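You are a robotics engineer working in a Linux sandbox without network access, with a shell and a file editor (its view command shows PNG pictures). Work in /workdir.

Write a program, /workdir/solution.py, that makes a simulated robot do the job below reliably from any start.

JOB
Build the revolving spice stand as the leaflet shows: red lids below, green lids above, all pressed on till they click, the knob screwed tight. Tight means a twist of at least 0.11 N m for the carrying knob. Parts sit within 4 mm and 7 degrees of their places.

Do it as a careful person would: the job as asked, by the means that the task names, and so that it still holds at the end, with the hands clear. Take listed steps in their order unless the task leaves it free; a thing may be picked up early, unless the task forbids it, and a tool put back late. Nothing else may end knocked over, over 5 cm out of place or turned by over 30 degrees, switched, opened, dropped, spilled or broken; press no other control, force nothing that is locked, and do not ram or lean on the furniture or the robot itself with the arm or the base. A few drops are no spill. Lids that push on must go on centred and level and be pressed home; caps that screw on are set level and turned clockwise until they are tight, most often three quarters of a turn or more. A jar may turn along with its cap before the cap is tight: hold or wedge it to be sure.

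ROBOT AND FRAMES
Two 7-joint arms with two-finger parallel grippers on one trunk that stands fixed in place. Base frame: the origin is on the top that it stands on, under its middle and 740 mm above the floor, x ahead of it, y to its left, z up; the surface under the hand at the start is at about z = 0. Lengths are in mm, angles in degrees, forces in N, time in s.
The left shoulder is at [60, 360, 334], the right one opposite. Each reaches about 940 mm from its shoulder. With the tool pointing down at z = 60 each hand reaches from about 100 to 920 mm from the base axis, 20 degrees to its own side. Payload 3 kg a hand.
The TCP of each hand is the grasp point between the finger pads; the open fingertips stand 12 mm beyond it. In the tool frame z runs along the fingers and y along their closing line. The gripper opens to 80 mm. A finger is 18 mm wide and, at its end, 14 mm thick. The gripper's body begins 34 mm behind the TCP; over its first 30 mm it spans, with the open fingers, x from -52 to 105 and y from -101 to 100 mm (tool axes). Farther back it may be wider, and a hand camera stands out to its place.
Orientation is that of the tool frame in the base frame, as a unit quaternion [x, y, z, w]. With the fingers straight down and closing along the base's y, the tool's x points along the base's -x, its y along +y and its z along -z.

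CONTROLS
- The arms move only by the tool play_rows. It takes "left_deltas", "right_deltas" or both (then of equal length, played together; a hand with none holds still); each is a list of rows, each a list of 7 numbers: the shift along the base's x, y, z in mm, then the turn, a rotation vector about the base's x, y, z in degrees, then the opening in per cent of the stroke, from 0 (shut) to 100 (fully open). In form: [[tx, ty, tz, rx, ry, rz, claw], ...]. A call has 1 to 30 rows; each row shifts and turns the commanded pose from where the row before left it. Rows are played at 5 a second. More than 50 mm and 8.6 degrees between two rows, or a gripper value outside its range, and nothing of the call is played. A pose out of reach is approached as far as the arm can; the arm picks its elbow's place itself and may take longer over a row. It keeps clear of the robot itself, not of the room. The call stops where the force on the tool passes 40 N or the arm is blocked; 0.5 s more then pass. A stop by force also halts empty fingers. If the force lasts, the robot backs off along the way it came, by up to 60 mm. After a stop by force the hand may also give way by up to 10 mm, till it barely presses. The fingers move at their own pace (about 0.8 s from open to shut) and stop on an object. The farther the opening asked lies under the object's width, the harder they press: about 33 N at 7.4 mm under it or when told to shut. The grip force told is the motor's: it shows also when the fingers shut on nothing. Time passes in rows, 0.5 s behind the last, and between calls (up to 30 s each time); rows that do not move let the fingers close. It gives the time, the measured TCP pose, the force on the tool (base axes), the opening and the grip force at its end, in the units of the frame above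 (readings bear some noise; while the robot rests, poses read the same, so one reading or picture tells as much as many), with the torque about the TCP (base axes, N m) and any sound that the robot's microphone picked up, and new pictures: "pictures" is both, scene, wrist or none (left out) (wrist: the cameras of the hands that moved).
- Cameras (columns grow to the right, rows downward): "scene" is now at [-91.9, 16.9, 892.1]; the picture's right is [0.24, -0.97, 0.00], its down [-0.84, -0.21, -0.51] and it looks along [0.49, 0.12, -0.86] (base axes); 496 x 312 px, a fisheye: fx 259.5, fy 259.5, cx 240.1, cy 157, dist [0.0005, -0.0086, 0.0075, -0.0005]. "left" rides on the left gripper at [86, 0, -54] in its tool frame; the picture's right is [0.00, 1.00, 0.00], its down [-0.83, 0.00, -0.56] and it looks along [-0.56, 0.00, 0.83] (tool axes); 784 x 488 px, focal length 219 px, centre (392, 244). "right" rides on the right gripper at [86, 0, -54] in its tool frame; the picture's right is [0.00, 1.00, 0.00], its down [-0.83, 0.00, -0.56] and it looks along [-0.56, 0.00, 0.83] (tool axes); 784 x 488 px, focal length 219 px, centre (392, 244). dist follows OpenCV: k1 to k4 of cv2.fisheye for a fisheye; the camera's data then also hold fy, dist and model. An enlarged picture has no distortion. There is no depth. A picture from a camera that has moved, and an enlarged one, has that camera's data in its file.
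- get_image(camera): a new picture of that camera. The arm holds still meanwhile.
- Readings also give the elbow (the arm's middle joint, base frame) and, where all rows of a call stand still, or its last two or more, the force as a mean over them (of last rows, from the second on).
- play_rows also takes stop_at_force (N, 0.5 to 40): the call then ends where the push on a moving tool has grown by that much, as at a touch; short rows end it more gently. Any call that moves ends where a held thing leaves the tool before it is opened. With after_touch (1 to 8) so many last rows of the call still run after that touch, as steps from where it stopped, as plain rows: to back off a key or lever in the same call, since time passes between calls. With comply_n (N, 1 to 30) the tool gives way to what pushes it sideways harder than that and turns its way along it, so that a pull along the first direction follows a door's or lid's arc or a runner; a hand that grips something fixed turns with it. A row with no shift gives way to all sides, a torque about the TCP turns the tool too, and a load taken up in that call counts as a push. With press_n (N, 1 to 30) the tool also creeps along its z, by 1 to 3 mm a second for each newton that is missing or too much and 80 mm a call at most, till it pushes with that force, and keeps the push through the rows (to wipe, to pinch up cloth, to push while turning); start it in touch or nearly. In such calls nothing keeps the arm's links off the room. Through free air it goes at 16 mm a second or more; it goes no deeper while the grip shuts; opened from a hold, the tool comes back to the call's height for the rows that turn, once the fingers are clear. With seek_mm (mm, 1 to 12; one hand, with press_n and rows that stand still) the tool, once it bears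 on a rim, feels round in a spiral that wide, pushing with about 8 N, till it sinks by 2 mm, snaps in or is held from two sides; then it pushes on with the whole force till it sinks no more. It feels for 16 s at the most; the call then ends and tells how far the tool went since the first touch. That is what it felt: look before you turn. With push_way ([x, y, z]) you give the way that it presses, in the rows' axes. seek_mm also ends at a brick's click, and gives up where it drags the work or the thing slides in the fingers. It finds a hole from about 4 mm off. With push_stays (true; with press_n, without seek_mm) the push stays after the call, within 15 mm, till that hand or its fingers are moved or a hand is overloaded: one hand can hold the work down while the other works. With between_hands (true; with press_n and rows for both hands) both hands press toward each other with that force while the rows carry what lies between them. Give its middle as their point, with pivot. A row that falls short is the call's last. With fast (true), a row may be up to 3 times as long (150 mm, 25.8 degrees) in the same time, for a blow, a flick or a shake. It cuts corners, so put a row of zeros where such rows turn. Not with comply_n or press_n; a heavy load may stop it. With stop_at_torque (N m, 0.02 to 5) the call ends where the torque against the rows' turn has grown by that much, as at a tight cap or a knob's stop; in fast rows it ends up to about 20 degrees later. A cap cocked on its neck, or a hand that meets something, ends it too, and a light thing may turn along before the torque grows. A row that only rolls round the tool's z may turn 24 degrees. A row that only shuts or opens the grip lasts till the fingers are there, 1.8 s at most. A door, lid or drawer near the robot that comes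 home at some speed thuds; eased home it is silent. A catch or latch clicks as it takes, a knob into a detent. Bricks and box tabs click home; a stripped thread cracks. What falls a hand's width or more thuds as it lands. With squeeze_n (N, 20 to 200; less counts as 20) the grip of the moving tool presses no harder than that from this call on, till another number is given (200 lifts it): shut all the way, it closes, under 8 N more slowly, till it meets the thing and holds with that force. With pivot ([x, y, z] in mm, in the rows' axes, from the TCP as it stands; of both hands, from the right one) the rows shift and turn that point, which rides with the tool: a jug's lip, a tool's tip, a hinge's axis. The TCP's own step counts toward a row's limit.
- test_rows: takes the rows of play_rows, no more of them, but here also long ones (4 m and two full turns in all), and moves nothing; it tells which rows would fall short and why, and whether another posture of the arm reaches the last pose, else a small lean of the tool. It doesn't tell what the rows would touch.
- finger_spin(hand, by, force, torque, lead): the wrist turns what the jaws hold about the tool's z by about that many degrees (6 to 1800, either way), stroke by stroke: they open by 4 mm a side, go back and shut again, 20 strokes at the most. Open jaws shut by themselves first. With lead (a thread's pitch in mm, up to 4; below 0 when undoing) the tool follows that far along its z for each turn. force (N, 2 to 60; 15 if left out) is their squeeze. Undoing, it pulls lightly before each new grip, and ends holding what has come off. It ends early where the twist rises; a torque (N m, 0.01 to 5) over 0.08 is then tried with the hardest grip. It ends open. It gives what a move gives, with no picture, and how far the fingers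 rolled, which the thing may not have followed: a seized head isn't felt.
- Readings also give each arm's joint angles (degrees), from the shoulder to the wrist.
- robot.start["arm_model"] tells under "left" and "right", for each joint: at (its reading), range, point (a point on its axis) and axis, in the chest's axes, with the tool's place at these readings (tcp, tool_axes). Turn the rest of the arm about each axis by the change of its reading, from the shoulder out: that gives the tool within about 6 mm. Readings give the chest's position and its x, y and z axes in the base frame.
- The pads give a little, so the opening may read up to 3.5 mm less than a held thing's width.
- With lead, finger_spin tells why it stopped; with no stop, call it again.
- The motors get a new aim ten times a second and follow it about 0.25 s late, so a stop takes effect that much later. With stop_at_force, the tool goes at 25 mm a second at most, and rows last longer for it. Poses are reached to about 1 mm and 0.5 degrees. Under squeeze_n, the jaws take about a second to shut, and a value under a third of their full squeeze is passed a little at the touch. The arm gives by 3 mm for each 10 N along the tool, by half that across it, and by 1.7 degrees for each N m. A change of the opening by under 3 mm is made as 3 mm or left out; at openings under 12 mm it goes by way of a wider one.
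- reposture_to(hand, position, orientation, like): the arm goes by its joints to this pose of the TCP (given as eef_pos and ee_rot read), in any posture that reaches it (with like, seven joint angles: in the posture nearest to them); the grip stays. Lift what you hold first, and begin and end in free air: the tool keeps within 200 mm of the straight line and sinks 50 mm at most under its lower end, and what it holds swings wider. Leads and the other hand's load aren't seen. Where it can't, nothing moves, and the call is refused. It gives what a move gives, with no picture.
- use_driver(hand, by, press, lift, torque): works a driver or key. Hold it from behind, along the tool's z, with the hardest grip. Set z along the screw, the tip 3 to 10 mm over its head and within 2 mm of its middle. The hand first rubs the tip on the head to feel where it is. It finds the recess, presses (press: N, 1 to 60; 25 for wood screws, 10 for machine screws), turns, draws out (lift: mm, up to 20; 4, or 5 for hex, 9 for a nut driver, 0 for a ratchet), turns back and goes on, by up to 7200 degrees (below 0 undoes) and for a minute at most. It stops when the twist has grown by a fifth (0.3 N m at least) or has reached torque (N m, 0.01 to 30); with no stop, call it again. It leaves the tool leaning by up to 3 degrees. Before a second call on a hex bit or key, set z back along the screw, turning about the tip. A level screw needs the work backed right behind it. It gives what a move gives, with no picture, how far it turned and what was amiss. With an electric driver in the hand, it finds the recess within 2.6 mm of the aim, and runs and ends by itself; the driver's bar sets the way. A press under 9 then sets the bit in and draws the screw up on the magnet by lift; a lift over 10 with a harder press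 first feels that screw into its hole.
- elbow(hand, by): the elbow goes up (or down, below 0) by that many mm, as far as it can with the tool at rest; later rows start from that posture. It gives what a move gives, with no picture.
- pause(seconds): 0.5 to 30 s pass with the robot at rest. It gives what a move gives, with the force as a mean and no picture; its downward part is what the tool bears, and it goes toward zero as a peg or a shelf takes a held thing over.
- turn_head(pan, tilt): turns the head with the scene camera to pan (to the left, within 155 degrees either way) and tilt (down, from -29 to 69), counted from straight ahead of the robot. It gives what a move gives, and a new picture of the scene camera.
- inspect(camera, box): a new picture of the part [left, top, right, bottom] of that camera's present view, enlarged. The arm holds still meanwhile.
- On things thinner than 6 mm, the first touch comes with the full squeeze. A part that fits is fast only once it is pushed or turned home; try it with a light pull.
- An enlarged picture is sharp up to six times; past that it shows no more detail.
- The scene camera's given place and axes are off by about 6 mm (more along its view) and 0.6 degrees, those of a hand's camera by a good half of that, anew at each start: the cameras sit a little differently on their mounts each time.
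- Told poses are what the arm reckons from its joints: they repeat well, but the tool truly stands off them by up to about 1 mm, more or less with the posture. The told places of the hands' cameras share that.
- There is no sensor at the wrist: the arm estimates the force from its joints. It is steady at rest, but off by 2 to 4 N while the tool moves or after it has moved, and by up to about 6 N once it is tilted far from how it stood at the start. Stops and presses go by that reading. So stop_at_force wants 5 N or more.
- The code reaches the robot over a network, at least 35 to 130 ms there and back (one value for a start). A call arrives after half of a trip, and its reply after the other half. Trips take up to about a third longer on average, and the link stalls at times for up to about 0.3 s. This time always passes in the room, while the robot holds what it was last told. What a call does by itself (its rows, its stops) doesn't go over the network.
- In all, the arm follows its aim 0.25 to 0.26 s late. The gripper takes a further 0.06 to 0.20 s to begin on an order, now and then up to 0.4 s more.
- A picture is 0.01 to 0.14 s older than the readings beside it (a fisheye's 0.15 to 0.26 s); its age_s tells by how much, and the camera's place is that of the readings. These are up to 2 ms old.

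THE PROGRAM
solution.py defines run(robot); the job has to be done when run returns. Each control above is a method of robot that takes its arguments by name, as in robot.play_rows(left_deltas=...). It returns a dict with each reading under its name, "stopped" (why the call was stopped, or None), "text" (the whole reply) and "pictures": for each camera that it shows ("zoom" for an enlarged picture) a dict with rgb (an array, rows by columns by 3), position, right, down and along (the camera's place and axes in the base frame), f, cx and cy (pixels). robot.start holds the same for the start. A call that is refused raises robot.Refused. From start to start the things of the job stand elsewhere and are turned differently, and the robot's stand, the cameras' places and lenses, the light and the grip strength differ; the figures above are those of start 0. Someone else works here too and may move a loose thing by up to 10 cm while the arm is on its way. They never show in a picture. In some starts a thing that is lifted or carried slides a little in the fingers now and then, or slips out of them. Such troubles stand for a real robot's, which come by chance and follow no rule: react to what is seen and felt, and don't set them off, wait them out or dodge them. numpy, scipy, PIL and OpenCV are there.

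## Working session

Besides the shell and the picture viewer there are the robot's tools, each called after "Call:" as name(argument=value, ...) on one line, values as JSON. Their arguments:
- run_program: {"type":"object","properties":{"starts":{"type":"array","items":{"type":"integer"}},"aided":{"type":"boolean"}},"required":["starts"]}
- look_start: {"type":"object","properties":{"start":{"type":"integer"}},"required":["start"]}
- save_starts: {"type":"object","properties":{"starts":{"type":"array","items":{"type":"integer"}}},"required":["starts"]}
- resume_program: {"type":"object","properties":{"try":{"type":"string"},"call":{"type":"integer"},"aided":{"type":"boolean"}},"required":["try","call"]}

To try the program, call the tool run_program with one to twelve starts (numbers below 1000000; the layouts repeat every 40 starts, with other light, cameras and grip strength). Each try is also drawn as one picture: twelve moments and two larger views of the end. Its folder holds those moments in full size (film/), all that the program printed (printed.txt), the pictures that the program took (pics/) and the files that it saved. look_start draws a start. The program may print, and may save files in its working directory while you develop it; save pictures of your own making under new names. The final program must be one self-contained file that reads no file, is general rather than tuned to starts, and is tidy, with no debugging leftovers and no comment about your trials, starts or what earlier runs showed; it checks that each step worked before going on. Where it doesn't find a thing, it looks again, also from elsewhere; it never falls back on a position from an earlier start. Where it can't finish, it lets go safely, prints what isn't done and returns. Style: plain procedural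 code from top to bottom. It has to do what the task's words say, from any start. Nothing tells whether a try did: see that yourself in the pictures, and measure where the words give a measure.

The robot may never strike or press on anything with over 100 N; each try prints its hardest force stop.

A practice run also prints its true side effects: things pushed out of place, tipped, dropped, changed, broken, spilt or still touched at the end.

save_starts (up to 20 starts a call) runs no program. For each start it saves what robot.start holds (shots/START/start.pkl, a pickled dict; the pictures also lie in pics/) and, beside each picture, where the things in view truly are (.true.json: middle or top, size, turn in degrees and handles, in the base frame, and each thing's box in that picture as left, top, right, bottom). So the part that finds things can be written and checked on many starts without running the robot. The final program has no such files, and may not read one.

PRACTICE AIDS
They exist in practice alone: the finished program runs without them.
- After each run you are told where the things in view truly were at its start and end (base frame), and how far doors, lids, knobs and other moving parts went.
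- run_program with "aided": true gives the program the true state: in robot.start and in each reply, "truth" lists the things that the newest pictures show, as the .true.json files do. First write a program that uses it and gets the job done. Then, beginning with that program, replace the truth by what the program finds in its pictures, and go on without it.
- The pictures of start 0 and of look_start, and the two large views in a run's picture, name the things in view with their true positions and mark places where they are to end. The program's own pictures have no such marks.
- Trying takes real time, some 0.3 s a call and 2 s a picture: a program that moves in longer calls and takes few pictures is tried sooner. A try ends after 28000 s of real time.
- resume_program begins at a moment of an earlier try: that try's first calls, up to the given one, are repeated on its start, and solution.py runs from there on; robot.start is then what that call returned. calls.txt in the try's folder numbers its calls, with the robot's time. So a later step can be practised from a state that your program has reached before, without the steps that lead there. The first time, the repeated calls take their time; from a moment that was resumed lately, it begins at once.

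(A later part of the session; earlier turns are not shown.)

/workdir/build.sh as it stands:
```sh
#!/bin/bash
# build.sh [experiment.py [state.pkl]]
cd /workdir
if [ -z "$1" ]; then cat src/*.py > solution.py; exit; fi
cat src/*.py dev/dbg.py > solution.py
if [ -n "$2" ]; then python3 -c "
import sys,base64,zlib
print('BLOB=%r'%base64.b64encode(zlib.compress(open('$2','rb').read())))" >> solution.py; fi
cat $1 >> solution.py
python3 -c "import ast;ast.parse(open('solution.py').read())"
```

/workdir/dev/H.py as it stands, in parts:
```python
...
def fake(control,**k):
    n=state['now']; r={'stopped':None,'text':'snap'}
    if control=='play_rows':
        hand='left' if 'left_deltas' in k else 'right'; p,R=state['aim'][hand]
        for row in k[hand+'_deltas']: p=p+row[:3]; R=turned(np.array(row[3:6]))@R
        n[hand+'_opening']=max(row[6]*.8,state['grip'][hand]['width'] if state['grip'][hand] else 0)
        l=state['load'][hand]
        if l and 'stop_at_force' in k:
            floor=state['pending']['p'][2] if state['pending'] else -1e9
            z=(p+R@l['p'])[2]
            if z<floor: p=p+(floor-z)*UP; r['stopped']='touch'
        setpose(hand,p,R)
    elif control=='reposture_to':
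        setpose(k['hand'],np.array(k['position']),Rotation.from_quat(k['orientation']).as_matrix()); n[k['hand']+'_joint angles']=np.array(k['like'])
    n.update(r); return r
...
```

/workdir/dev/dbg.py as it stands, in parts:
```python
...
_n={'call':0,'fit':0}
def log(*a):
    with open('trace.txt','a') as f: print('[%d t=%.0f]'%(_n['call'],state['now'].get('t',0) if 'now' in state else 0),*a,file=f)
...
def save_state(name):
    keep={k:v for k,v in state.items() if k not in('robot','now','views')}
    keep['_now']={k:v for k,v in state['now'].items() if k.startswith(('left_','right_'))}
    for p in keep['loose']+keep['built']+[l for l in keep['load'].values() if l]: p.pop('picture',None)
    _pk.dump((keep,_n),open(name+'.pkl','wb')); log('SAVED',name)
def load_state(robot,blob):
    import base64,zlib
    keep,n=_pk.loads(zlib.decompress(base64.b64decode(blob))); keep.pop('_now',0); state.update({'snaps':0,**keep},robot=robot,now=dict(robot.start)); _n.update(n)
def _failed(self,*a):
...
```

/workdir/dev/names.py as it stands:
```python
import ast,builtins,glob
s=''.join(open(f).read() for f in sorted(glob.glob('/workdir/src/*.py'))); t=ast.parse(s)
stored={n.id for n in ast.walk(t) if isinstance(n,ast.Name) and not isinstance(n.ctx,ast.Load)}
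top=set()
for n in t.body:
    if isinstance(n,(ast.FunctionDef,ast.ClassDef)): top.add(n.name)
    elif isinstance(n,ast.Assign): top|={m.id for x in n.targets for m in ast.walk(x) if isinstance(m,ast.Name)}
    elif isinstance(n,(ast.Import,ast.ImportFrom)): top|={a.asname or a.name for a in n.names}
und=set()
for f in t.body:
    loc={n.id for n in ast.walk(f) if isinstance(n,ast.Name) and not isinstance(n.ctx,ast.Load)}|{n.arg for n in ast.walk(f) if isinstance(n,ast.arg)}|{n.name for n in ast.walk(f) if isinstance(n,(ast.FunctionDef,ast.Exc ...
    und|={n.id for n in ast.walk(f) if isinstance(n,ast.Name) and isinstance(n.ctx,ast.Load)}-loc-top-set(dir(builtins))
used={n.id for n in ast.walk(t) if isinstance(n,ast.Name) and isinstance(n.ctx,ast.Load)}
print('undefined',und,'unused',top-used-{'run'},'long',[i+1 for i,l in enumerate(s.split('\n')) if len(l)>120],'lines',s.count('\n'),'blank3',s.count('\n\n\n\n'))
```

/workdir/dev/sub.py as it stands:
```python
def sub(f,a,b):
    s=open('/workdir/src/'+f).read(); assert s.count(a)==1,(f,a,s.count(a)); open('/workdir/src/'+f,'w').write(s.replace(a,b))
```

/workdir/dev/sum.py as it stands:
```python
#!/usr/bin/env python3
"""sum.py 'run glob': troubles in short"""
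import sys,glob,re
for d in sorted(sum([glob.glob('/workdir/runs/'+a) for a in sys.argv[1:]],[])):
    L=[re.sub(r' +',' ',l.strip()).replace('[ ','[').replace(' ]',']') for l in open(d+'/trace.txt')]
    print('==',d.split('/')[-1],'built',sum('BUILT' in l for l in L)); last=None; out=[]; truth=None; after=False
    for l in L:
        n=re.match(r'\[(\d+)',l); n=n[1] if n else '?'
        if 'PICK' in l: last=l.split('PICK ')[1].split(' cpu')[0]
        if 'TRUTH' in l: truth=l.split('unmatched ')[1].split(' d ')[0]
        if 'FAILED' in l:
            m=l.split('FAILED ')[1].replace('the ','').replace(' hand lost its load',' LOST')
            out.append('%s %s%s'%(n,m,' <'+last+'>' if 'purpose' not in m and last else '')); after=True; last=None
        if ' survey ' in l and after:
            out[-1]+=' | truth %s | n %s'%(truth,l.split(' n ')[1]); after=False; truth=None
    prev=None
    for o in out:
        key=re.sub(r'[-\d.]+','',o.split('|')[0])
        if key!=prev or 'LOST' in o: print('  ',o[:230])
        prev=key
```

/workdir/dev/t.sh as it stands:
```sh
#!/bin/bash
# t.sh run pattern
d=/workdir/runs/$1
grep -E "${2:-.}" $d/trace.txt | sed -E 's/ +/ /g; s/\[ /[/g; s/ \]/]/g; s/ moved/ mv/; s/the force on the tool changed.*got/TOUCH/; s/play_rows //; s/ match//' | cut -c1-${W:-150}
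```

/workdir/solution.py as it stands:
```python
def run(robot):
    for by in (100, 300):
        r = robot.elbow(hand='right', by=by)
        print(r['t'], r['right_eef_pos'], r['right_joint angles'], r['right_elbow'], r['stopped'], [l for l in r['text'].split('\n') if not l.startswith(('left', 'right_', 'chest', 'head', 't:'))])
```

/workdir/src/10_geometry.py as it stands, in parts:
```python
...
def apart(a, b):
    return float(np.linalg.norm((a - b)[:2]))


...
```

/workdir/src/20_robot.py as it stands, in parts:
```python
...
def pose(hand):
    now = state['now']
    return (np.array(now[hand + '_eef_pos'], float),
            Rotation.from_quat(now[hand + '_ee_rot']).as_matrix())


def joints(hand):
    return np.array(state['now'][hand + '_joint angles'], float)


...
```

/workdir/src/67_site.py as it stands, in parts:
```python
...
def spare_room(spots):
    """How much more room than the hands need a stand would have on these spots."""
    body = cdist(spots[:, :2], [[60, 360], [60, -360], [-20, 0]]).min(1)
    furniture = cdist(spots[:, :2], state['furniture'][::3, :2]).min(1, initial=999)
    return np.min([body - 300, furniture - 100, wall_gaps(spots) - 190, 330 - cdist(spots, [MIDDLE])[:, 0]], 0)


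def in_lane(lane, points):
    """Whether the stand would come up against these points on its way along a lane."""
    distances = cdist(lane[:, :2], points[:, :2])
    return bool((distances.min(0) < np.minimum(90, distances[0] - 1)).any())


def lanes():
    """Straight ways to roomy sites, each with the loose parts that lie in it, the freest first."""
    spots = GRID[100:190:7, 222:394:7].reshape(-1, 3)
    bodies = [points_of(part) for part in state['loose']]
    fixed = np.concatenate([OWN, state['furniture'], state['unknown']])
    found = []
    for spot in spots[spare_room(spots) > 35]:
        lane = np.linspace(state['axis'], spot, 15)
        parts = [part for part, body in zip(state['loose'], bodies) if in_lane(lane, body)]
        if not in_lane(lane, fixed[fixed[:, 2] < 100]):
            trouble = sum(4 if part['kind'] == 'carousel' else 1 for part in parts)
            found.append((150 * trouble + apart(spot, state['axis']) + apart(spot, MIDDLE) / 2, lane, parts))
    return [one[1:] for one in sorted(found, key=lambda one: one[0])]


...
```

```bash
cd /workdir/dev; sed -i "s/if z<floor: p=p+(floor-z)\*UP; r\['stopped'\]='touch'/if z<floor: p=p+(floor-z)*UP; r['stopped']='touch'; state['snaps']+=1/" H.py; time python3 H.py 0,1,2,3,4,5,6,7 | cut -c1-190
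```

```text
20/0 ok None->[408.0, -24.0] slid 0 after - picks 23 cpu 22 [] 
22/0 ok None->[321.0, 39.0] slid 1 after 1 picks 23 cpu 20 [] 
23/0 ok None->[363.0, 207.0] slid 1 after 2 picks 25 cpu 22 [] 
24/0 ok None->[435.0, -33.0] slid 0 after - picks 22 cpu 24 [] 
26/0 ok None->[357.0, -225.0] slid 0 after - picks 23 cpu 28 [] 
20/1 no knob is in reach [416.0, -417.0]->[300.0, -108.0] slid 1 after 2 picks 23 cpu 24 [[56.0, -126.0]] ja:r38 ja:l0 gr:l0 gr:l0 gr:r0 gr:r0
22/1 ok [410.0, -363.0]->[426.0, -255.0] slid 1 after 1 picks 23 cpu 18 [] 
23/1 ok [138.0, 118.0]->[300.0, 102.0] slid 1 after 2 picks 26 cpu 31 [] 
24/1 ok [433.0, -436.0]->[384.0, -255.0] slid 1 after 1 picks 23 cpu 23 [] 
26/1 ok [327.0, -293.0]->[363.0, -213.0] slid 1 after 0 picks 23 cpu 21 [] 
20/2 ok [75.0, 135.0]->[321.0, 39.0] slid 1 after 2 picks 25 cpu 28 [] 
22/2 ok [318.0, 546.0]->[300.0, 123.0] slid 1 after 6 picks 30 cpu 31 [] 
23/2 ok [247.0, 420.0]->[363.0, 207.0] slid 1 after 2 picks 24 cpu 22 [] 
24/2 ok [260.0, 390.0]->[321.0, 123.0] slid 1 after 2 picks 27 cpu 36 [] 
26/2 ok [456.0, -520.0]->[384.0, -234.0] slid 1 after 2 picks 25 cpu 26 [] 
20/3 ok [280.0, -266.0]->[342.0, -171.0] slid 1 after 1 picks 24 cpu 27 [] 
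22/3 ok [359.0, 413.0]->[426.0, 249.0] slid 1 after 2 picks 24 cpu 21 [] 
23/3 ok [300.0, 620.0]->[321.0, 144.0] slid 1 after 6 picks 28 cpu 29 [] 
24/3 ok [266.0, 333.0]->[321.0, 123.0] slid 1 after 2 picks 27 cpu 31 [] 
26/3 ok [326.0, -223.0]->[342.0, -171.0] slid 1 after 0 picks 26 cpu 28 [] 
20/4 ok [293.0, -241.0]->[342.0, -171.0] slid 1 after 0 picks 24 cpu 25 [] 
22/4 ok [413.0, -318.0]->[413.0, -318.0] slid 0 after - picks 21 cpu 16 [] 
23/4 ok [280.0, -100.0]->[280.0, -100.0] slid 0 after - picks 23 cpu 23 [] 
24/4 ok [311.0, 280.0]->[300.0, 123.0] slid 1 after 2 picks 24 cpu 23 [] 
26/4 ok [225.0, 47.0]->[321.0, 39.0] slid 1 after 1 picks 23 cpu 20 [] 
20/5 ok [241.0, 60.0]->[321.0, 39.0] slid 1 after 1 picks 25 cpu 27 [] 
22/5 ok [640.0, -250.0]->[552.0, -213.0] slid 1 after 1 picks 24 cpu 22 [] 
23/5 ok [318.0, 637.0]->[321.0, 144.0] slid 1 after 6 picks 30 cpu 32 [] 
24/5 ok [282.0, -411.0]->[384.0, -255.0] slid 1 after 1 picks 23 cpu 20 [] 
26/5 ok [330.0, -212.0]->[330.0, -212.0] slid 0 after - picks 22 cpu 20 [] 
20/6 ok [236.0, -41.0]->[321.0, -24.0] slid 1 after 0 picks 25 cpu 37 [] 
22/6 ok [322.0, 379.0]->[300.0, 123.0] slid 1 after 2 picks 25 cpu 25 [] 
23/6 ok [273.0, 294.0]->[363.0, 207.0] slid 1 after 2 picks 26 cpu 30 [] 
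24/6 ok [661.0, -33.0]->[552.0, -45.0] slid 1 after 0 picks 23 cpu 24 [] 
26/6 ok [263.0, -355.0]->[342.0, -171.0] slid 1 after 0 picks 23 cpu 24 [] 
20/7 ok [73.0, -169.0]->[342.0, -171.0] slid 1 after 1 picks 24 cpu 22 [] 
22/7 ok [309.0, 426.0]->[321.0, 144.0] slid 1 after 4 picks 28 cpu 31 [] 
23/7 ok [391.0, 605.0]->[384.0, 249.0] slid 1 after 4 picks 29 cpu 37 [] 
24/7 ok [492.0, -420.0]->[468.0, -255.0] slid 1 after 1 picks 25 cpu 27 [] 
26/7 ok [143.0, 65.0]->[300.0, 102.0] slid 1 after 2 picks 24 cpu 22 [] 
real	8m45.865s
user	17m20.893s
sys	0m0.149s
```

```bash
cd /workdir/dev; cat > e.py <<'EOF'
from sub import sub
sub('67_site.py','''    for spot in spots[spare_room(spots) > 35]:
''','''    for spot, room in zip(spots, spare_room(spots)):
''')
sub('67_site.py','''        parts = [part for part, body in zip(state['loose'], bodies) if in_lane(lane, body)]
        if not in_lane(lane, fixed[fixed[:, 2] < 100]):
            trouble = sum(4 if part['kind'] == 'carousel' else 1 for part in parts)
            found.append((150 * trouble + apart(spot, state['axis']) + apart(spot, MIDDLE) / 2, lane, parts))
''','''        if room > 35 and not in_lane(lane, fixed[fixed[:, 2] < 100]):
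            parts = [part for part, body in zip(state['loose'], bodies) if in_lane(lane, body)]
            trouble = sum(4 if part['kind'] == 'carousel' else 1 for part in parts)
            found.append((150 * trouble + apart(spot, state['axis']) - 2 * min(room, 90), lane, parts))
''')
EOF
python3 e.py; python3 names.py; cat >> dbg.py <<'EOF'
_add=add_part
def add_part(places):
    if 'first' not in _n: _n['first']=1; save_state('first')
    return _add(places)
_slide=slide_stand
def slide_stand(shift):
    log('SLIDE',state['axis'],shift); return _slide(shift)
_rep=reposture
def reposture(hand,p,R,q):
    q0=joints(hand); r=_rep(hand,p,R,q)
    if not r: log('NO REPOSTURE',hand,p,q0,q)
    return r
_unf=unfold
def unfold(hand):
    log('UNFOLD',hand,pose(hand)[0],joints(hand)); return _unf(hand)
EOF
sed -i "s/state.update({'snaps':0,\*\*keep}/state.update({'snaps':0,'lane':np.zeros((0,3)),**keep}/" dbg.py; cd ..; ./build.sh dev/none.py
```

```text
undefined set() unused set() long [] lines 1981 blank3 0
```

Call:
run_program(starts=[21,22,23,26], aided=true)

```text
start 21: the program ran to its end; ended at 1114 s after 803 calls; force stops 0; side effects: none; picture: runs/063_start21/film.png
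truly, at the start (base frame, mm): spice stand foot middle [378.0, 172.0, 81.0], turned -92.0 degrees; jar carousel middle [485.0, 360.0, 15.0], turned -90.0 degrees; spice jar middle [245.0, 475.0, 34.0], turned 89.0 degrees; spice jar middle [431.0, 575.0, 34.0], turned -174.0 degrees; spice jar middle [512.0, 567.0, 34.0], turned 177.0 degrees; jar carousel middle [686.0, 39.0, 15.0], turned -174.0 degrees; spice jar middle [441.0, 36.0, 34.0], turned 141.0 degrees; spice jar middle [623.0, -162.0, 34.0], turned 106.0 degrees; spice jar middle [344.0, -317.0, 34.0], turned 15.0 degrees; spice jar middle [477.0, -280.0, 34.0], turned -62.0 degrees; spacer tube middle [329.0, -51.0, 35.0], turned 171.0 degrees; jar lid middle [323.0, 508.0, 9.0], turned 156.0 degrees; jar lid middle [508.0, 130.0, 9.0], turned 117.0 degrees; jar lid middle [250.0, 194.0, 9.0], turned -96.0 degrees; jar lid middle [360.0, 33.0, 9.0], turned -162.0 degrees; jar lid middle [256.0, -34.0, 9.0], turned -142.0 degrees
truly, at the end (base frame, mm): spice stand foot middle [378.0, 172.0, 81.0], turned -93.0 degrees; jar carousel middle [378.0, 172.0, 135.0], turned -71.0 degrees; spice jar middle [355.0, 124.0, 158.0], turned -59.0 degrees; spice jar middle [401.0, 221.0, 158.0], turned 111.0 degrees; spice jar middle [330.0, 195.0, 158.0], turned 36.0 degrees; spice jar middle [427.0, 149.0, 158.0], turned 136.0 degrees; jar carousel middle [377.0, 172.0, 35.0], turned -74.0 degrees; spice jar middle [330.0, 197.0, 58.0], turned -128.0 degrees; spice jar middle [403.0, 219.0, 58.0], turned 135.0 degrees; spice jar middle [424.0, 147.0, 58.0], turned -90.0 degrees; spice jar middle [352.0, 125.0, 58.0], turned -17.0 degrees; spacer tube middle [377.0, 172.0, 85.0], turned -174.0 degrees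; jar lid middle [424.0, 147.0, 91.0], turned 110.0 degrees; jar lid middle [330.0, 197.0, 91.0], turned 165.0 degrees; jar lid middle [352.0, 125.0, 91.0], turned 10.0 degrees; jar lid middle [403.0, 219.0, 91.0], turned -175.0 degrees
Looking again: the carousel is not where it was.
The stand is built and its knob is tight.

start 22: the program ran to its end; ended at 1499 s after 1141 calls; force stops 0; side effects: none; picture: runs/063_start22/film.png
truly, at the start (base frame, mm): spice stand foot middle [171.0, 87.0, 81.0], turned 50.0 degrees; jar carousel middle [490.0, 251.0, 15.0], turned -88.0 degrees; spice jar middle [416.0, 469.0, 34.0], turned -178.0 degrees; spice jar middle [392.0, 600.0, 34.0], turned 12.0 degrees; spice jar middle [271.0, 436.0, 34.0], turned 25.0 degrees; spice jar middle [490.0, 493.0, 34.0], turned 123.0 degrees; jar carousel middle [491.0, -129.0, 15.0], turned -85.0 degrees; spice jar middle [453.0, -298.0, 34.0], turned 159.0 degrees; spice jar middle [344.0, -410.0, 34.0], turned -8.0 degrees; spice jar middle [307.0, -244.0, 34.0], turned 18.0 degrees; spice jar middle [568.0, -339.0, 34.0], turned -2.0 degrees; spacer tube middle [339.0, -93.0, 35.0], turned 147.0 degrees; jar lid middle [331.0, 349.0, 9.0], turned -7.0 degrees; jar lid middle [357.0, 47.0, 9.0], turned 145.0 degrees; jar lid middle [551.0, 29.0, 9.0], turned 2.0 degrees; jar lid middle [266.0, -75.0, 9.0], turned -116.0 degrees
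truly, at the end (base frame, mm): spice stand foot middle [361.0, 39.0, 81.0], turned 49.0 degrees; jar carousel middle [361.0, 39.0, 35.0], turned -72.0 degrees; spice jar middle [313.0, 61.0, 158.0], turned -172.0 degrees; spice jar middle [384.0, 89.0, 158.0], turned -56.0 degrees; spice jar middle [336.0, -8.0, 58.0], turned -14.0 degrees; spice jar middle [411.0, 18.0, 158.0], turned 85.0 degrees; jar carousel middle [361.0, 39.0, 135.0], turned -69.0 degrees; spice jar middle [385.0, 87.0, 58.0], turned -167.0 degrees; spice jar middle [339.0, -10.0, 158.0], turned 84.0 degrees; spice jar middle [313.0, 63.0, 58.0], turned -39.0 degrees; spice jar middle [408.0, 15.0, 58.0], turned -31.0 degrees; spacer tube middle [360.0, 39.0, 85.0], turned 173.0 degrees; jar lid middle [408.0, 15.0, 91.0], turned -123.0 degrees; jar lid middle [385.0, 87.0, 91.0], turned 131.0 degrees; jar lid middle [313.0, 63.0, 91.0], turned 109.0 degrees; jar lid middle [336.0, -8.0, 91.0], turned 141.0 degrees
Looking again: the stand had to be drawn out.
Looking again: the carousel is not where it was.
Looking again: the left hand lost its load.
Looking again: the left hand lost its load.
The stand is built and its knob is tight.

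start 23: the program ran to its end; ended at 1390 s after 980 calls; force stops 0; side effects: none; picture: runs/063_start23/film.png
truly, at the start (base frame, mm): spice stand foot middle [246.0, 264.0, 81.0], turned -65.0 degrees; jar carousel middle [495.0, 336.0, 15.0], turned -91.0 degrees; spice jar middle [451.0, 466.0, 34.0], turned 3.0 degrees; spice jar middle [562.0, 667.0, 34.0], turned -172.0 degrees; jar carousel middle [624.0, 63.0, 15.0], turned -4.0 degrees; spice jar middle [299.0, -334.0, 34.0], turned 177.0 degrees; spice jar middle [239.0, -162.0, 34.0], turned -107.0 degrees; spice jar middle [473.0, -142.0, 34.0], turned 34.0 degrees; spice jar middle [682.0, -140.0, 34.0], turned 149.0 degrees; spacer tube middle [405.0, 224.0, 35.0], turned 6.0 degrees; jar lid middle [332.0, 54.0, 9.0], turned -137.0 degrees; jar lid middle [159.0, -192.0, 9.0], turned 92.0 degrees; jar lid middle [333.0, 403.0, 9.0], turned 100.0 degrees; jar lid middle [353.0, -240.0, 9.0], turned 148.0 degrees; jar lid middle [261.0, 119.0, 9.0], turned 179.0 degrees; jar lid middle [406.0, 138.0, 9.0], turned -95.0 degrees
truly, at the end (base frame, mm): jar carousel middle [404.0, 186.0, 135.0], turned 108.0 degrees; spice jar middle [452.0, 161.0, 158.0], turned 48.0 degrees; spice jar middle [429.0, 234.0, 158.0], turned 78.0 degrees; spice jar middle [379.0, 139.0, 158.0], turned -56.0 degrees; spice jar middle [357.0, 211.0, 158.0], turned 144.0 degrees; jar carousel middle [404.0, 187.0, 35.0], turned 15.0 degrees; spice jar middle [377.0, 140.0, 58.0], turned -168.0 degrees; spice jar middle [450.0, 160.0, 58.0], turned 165.0 degrees; spice jar middle [358.0, 213.0, 58.0], turned 136.0 degrees; jar lid middle [450.0, 160.0, 91.0], turned 77.0 degrees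; jar lid middle [377.0, 140.0, 91.0], turned 54.0 degrees; jar lid middle [357.0, 211.0, 191.0], turned -132.0 degrees; jar lid middle [379.0, 139.0, 191.0], turned -94.0 degrees; jar lid middle [452.0, 161.0, 191.0], turned 80.0 degrees; jar lid middle [429.0, 234.0, 191.0], turned -27.0 degrees; carrying knob middle [405.0, 187.0, 189.0], turned -38.0 degrees
Looking again: the stand had to be drawn out.
Looking again: the left hand lost its load.
The stand is built and its knob is tight.

start 26: the program ran to its end; ended at 1212 s after 899 calls; force stops 0; side effects: none; picture: runs/063_start26/film.png
truly, at the start (base frame, mm): spice stand foot middle [359.0, -226.0, 81.0], turned -172.0 degrees; jar carousel middle [485.0, -40.0, 15.0], turned -90.0 degrees; spice jar middle [273.0, -35.0, 34.0], turned 20.0 degrees; spice jar middle [261.0, 126.0, 34.0], turned 126.0 degrees; spice jar middle [565.0, 120.0, 34.0], turned 69.0 degrees; spice jar middle [453.0, 270.0, 34.0], turned 167.0 degrees; jar carousel middle [595.0, -334.0, 15.0], turned 176.0 degrees; spice jar middle [339.0, -402.0, 34.0], turned 72.0 degrees; spice jar middle [234.0, -378.0, 34.0], turned 153.0 degrees; spice jar middle [552.0, -498.0, 34.0], turned -40.0 degrees; spice jar middle [475.0, -546.0, 34.0], turned -148.0 degrees; spacer tube middle [242.0, -121.0, 35.0], turned -3.0 degrees; jar lid middle [207.0, -253.0, 9.0], turned -119.0 degrees; jar lid middle [165.0, -165.0, 9.0], turned 111.0 degrees; jar lid middle [506.0, -199.0, 9.0], turned 120.0 degrees; jar lid middle [335.0, -484.0, 9.0], turned -54.0 degrees
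truly, at the end (base frame, mm): jar carousel middle [359.0, -226.0, 35.0], turned 167.0 degrees; spice jar middle [311.0, -253.0, 158.0], turned 66.0 degrees; spice jar middle [313.0, -254.0, 58.0], turned -31.0 degrees; spice jar middle [404.0, -197.0, 158.0], turned 107.0 degrees; jar carousel middle [358.0, -225.0, 135.0], turned 166.0 degrees; spice jar middle [330.0, -180.0, 58.0], turned 58.0 degrees; spice jar middle [385.0, -271.0, 158.0], turned 18.0 degrees; spice jar middle [405.0, -198.0, 58.0], turned -9.0 degrees; spice jar middle [330.0, -179.0, 158.0], turned -43.0 degrees; jar lid middle [330.0, -180.0, 91.0], turned -103.0 degrees; jar lid middle [405.0, -198.0, 91.0], turned 21.0 degrees; jar lid middle [330.0, -179.0, 191.0], turned -80.0 degrees; jar lid middle [404.0, -197.0, 191.0], turned 19.0 degrees; jar lid middle [385.0, -271.0, 191.0], turned -43.0 degrees; jar lid middle [311.0, -253.0, 191.0], turned 103.0 degrees; carrying knob middle [359.0, -225.0, 189.0], turned 13.0 degrees
Planning anew: the left hand finds no way to the red lid.
Planning anew: the left hand finds no way to the red lid.
Planning anew: the left hand finds no way to the red lid.
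Looking again: the knob is not where it was.
The stand is built and its knob is tight.
```

```bash
cd /workdir; cp -r src src_bak11; python3 dev/sum.py '063_*'; for r in 22 23; do W=170 dev/t.sh 063_start$r | awk '/SLIDE/{f=1} f{print} /FAILED/{if(f)exit}'; done; grep -h -c "NO REPOSTURE" runs/063_*/trace.txt | tr '\n' ' '; grep -h "UNFOLD\|NO REPOSTURE" runs/063_*/trace.txt | sed -E 's/ +/ /g' | cut -c1-200 | head; for r in 21 22 23 26; do W=60 dev/t.sh 063_start$r | awk '/BUILT knob/{f=1} f' | grep fit | awk '{printf "%s %s %s; ", $5,$6,$7}'; echo; done
```

```text
== 063_start21 built 20
   160 carousel is not where it was <carousel right [686.52 38.55 -0.14] tilt 0> | truth jar carousel [740. -16. 15.] tilt 0 | n 21 kno 269 87L 0.60
== 063_start22 built 20
   183 stand had to be drawn out <red lid right [358.39 48.05 -0.1] tilt 0> | truth spice stand foot [361. 39. 82.] tilt 0 | n 21 kno 388 280L 0.64
   304 carousel is not where it was <carousel left [489.38 -128.62 0.02] tilt 0> | truth jar carousel [554. -173. 15.] tilt 0 | n 21 kno 387 281L 0.54
   656 left LOST <spacer left [338.07 -91.74 0.04] tilt 0> | truth spacer tube [339. -92. 35.] tilt 0 | n 21 kno 388 280L 0.64
   780 left LOST <carousel left [553.24 -171.99 -0.06] tilt 0> | truth jar carousel [532. -144. 15.] tilt 0 | n 21 kno 388 281L 0.48
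== 063_start23 built 20
   204 stand had to be drawn out <spacer right [404.22 224.23 0.1] tilt 0> | truth spice stand foot [405. 187. 82.] tilt 0 | n 21 kno 361 -131L 0.52
   698 left LOST <jar left [184.45 500.69 0.22] tilt 38> | truth spice jar [487. 255. 22.] tilt 91 | n 21 kno 360 -131L 0.56; jar 508 228L 0.96
== 063_start26 built 20
   398 left hand finds no way to red lid <red lid left [207.02 -252.52 -0.12] tilt 30>
   793 knob is not where it was <knob left [351.5 3. 11.74] tilt -45> | truth spice jar [438. -21. 34.] tilt 0 | n 21 kno 347 5L 0.58
[171 t=193] SLIDE [171. 87. 0.] [192. -48. 0.]
[175 t=200] fit 64 foot 0.97 p [169.61 89.59 -0.47] mv [-1.39 2.59 -0.47] turn [0. 0. -0.23]
[177 t=203] right {'stop_at_force': 9} p [169.7, 89.5, 148.2] F [-2.6, -1.1, 1.4] T [0.04, -0.34, 0.06] open 32.3 | 
[180 t=214] right {'stop_at_force': 12} p [361.7, 41.9, 154.2] F [-2.3, -1.2, -7.9] T [0.02, -0.18, -0.07] open 7.8 | 
[180 t=214] TRUTH unmatched spice stand foot [361. 40. 87.] tilt 0 d 144 hands [472. 361. 784.] [362. 42. 154.]
[181 t=215] right {'stop_at_force': 6} p [361.7, 40.6, 148.7] F [-1.4, -1.9, -6.6] T [0.18, -0.18, 0.14] open 7.8 | stopped in row 2 (right hand): TOUCH
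[181 t=215] TRUTH unmatched spice stand foot [361. 39. 82.] tilt 0 d 142 hands [472. 361. 784.] [362. 41. 149.]
[183 t=218] FAILED the stand had to be drawn out
[193 t=226] SLIDE [246. 264. 0.] [159. -78. 0.]
[196 t=229] fit 50 foot 0.76 p [245.46 263.86 -0.52] mv [-0.54 -0.14 -0.52] turn [0. 0. 2.2]
[198 t=232] right {'stop_at_force': 9} p [245.7, 263.5, 147.7] F [1.2, -0.3, 1.3] T [0.14, 0.05, 0.25] open 31.9 | 
[201 t=242] right {'stop_at_force': 12} p [404.1, 185.0, 153.6] F [-1.1, 1.3, -8.7] T [-0.09, -0.25, 0.12] open 7.8 | 
[201 t=242] TRUTH unmatched spice stand foot [404. 186. 87.] tilt 0 d 169 hands [473. 360. 784.] [404. 185. 154.]
[202 t=243] right {'stop_at_force': 6} p [404.6, 186.4, 147.7] F [-0.3, -0.8, -7.1] T [0.2, -0.21, 0.1] open 7.8 | stopped in row 2 (right hand): TOUCH
[202 t=243] TRUTH unmatched spice stand foot [405. 187. 82.] tilt 0 d 168 hands [473. 360. 784.] [405. 186. 148.]
[204 t=246] FAILED the stand had to be drawn out
0 0 0 0 carousel 0.75 p; green lid 0.99; green lid 0.94; green lid 0.88; green lid 0.94; 
carousel 0.79 p; green lid 0.97; green lid 0.95; green lid 0.91; green lid 0.88; 
carousel 0.76 p; green lid 0.94; green lid 0.90; green lid 0.98; green lid 0.96; 
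carousel 0.72 p; green lid 0.92; green lid 0.93; green lid 0.92; green lid 0.97; 
```

View /workdir/runs/063_start22/film.png

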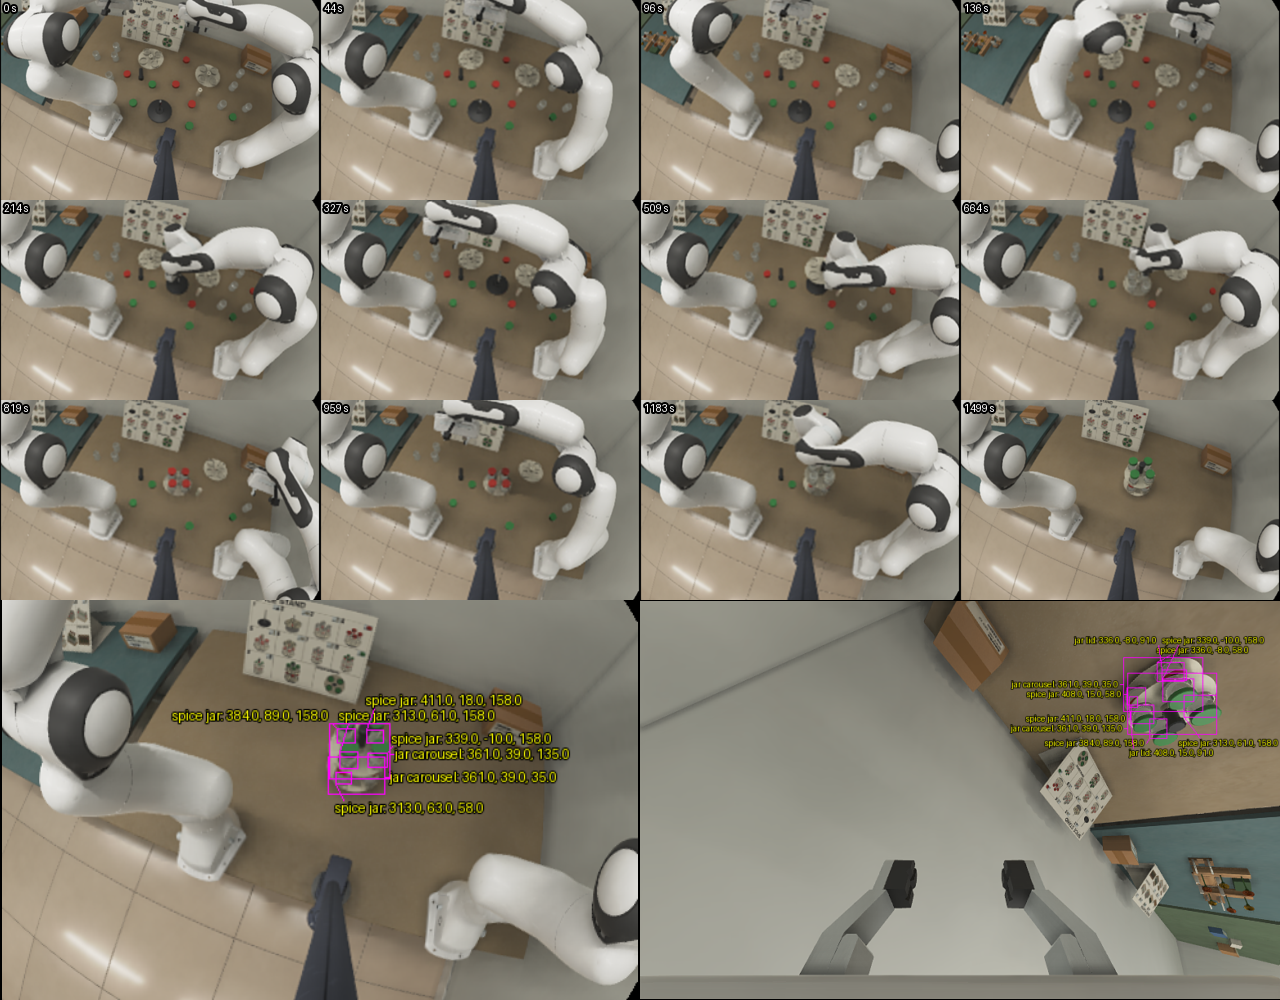

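```bash
cd /workdir && ls && ./build.sh && python3 dev/names.py && wc -l solution.py src/*.py
```

```text
build.sh
dev
pics
runs
shots
solution.py
src
src_bak10
src_bak11
src_bak3
src_bak4
src_bak5
src_bak6
src_bak7
src_bak8
src_bak9
start0
tmp
undefined set() unused set() long [] lines 1981 blank3 0
  1981 solution.py
    35 src/00_head.py
    53 src/05_parts.py
   105 src/10_geometry.py
    93 src/20_robot.py
   192 src/30_room.py
   283 src/40_vision.py
   235 src/50_survey.py
   365 src/60_handling.py
   200 src/65_fallen.py
    76 src/67_site.py
   264 src/70_steps.py
    80 src/80_begin.py
  3962 total
```

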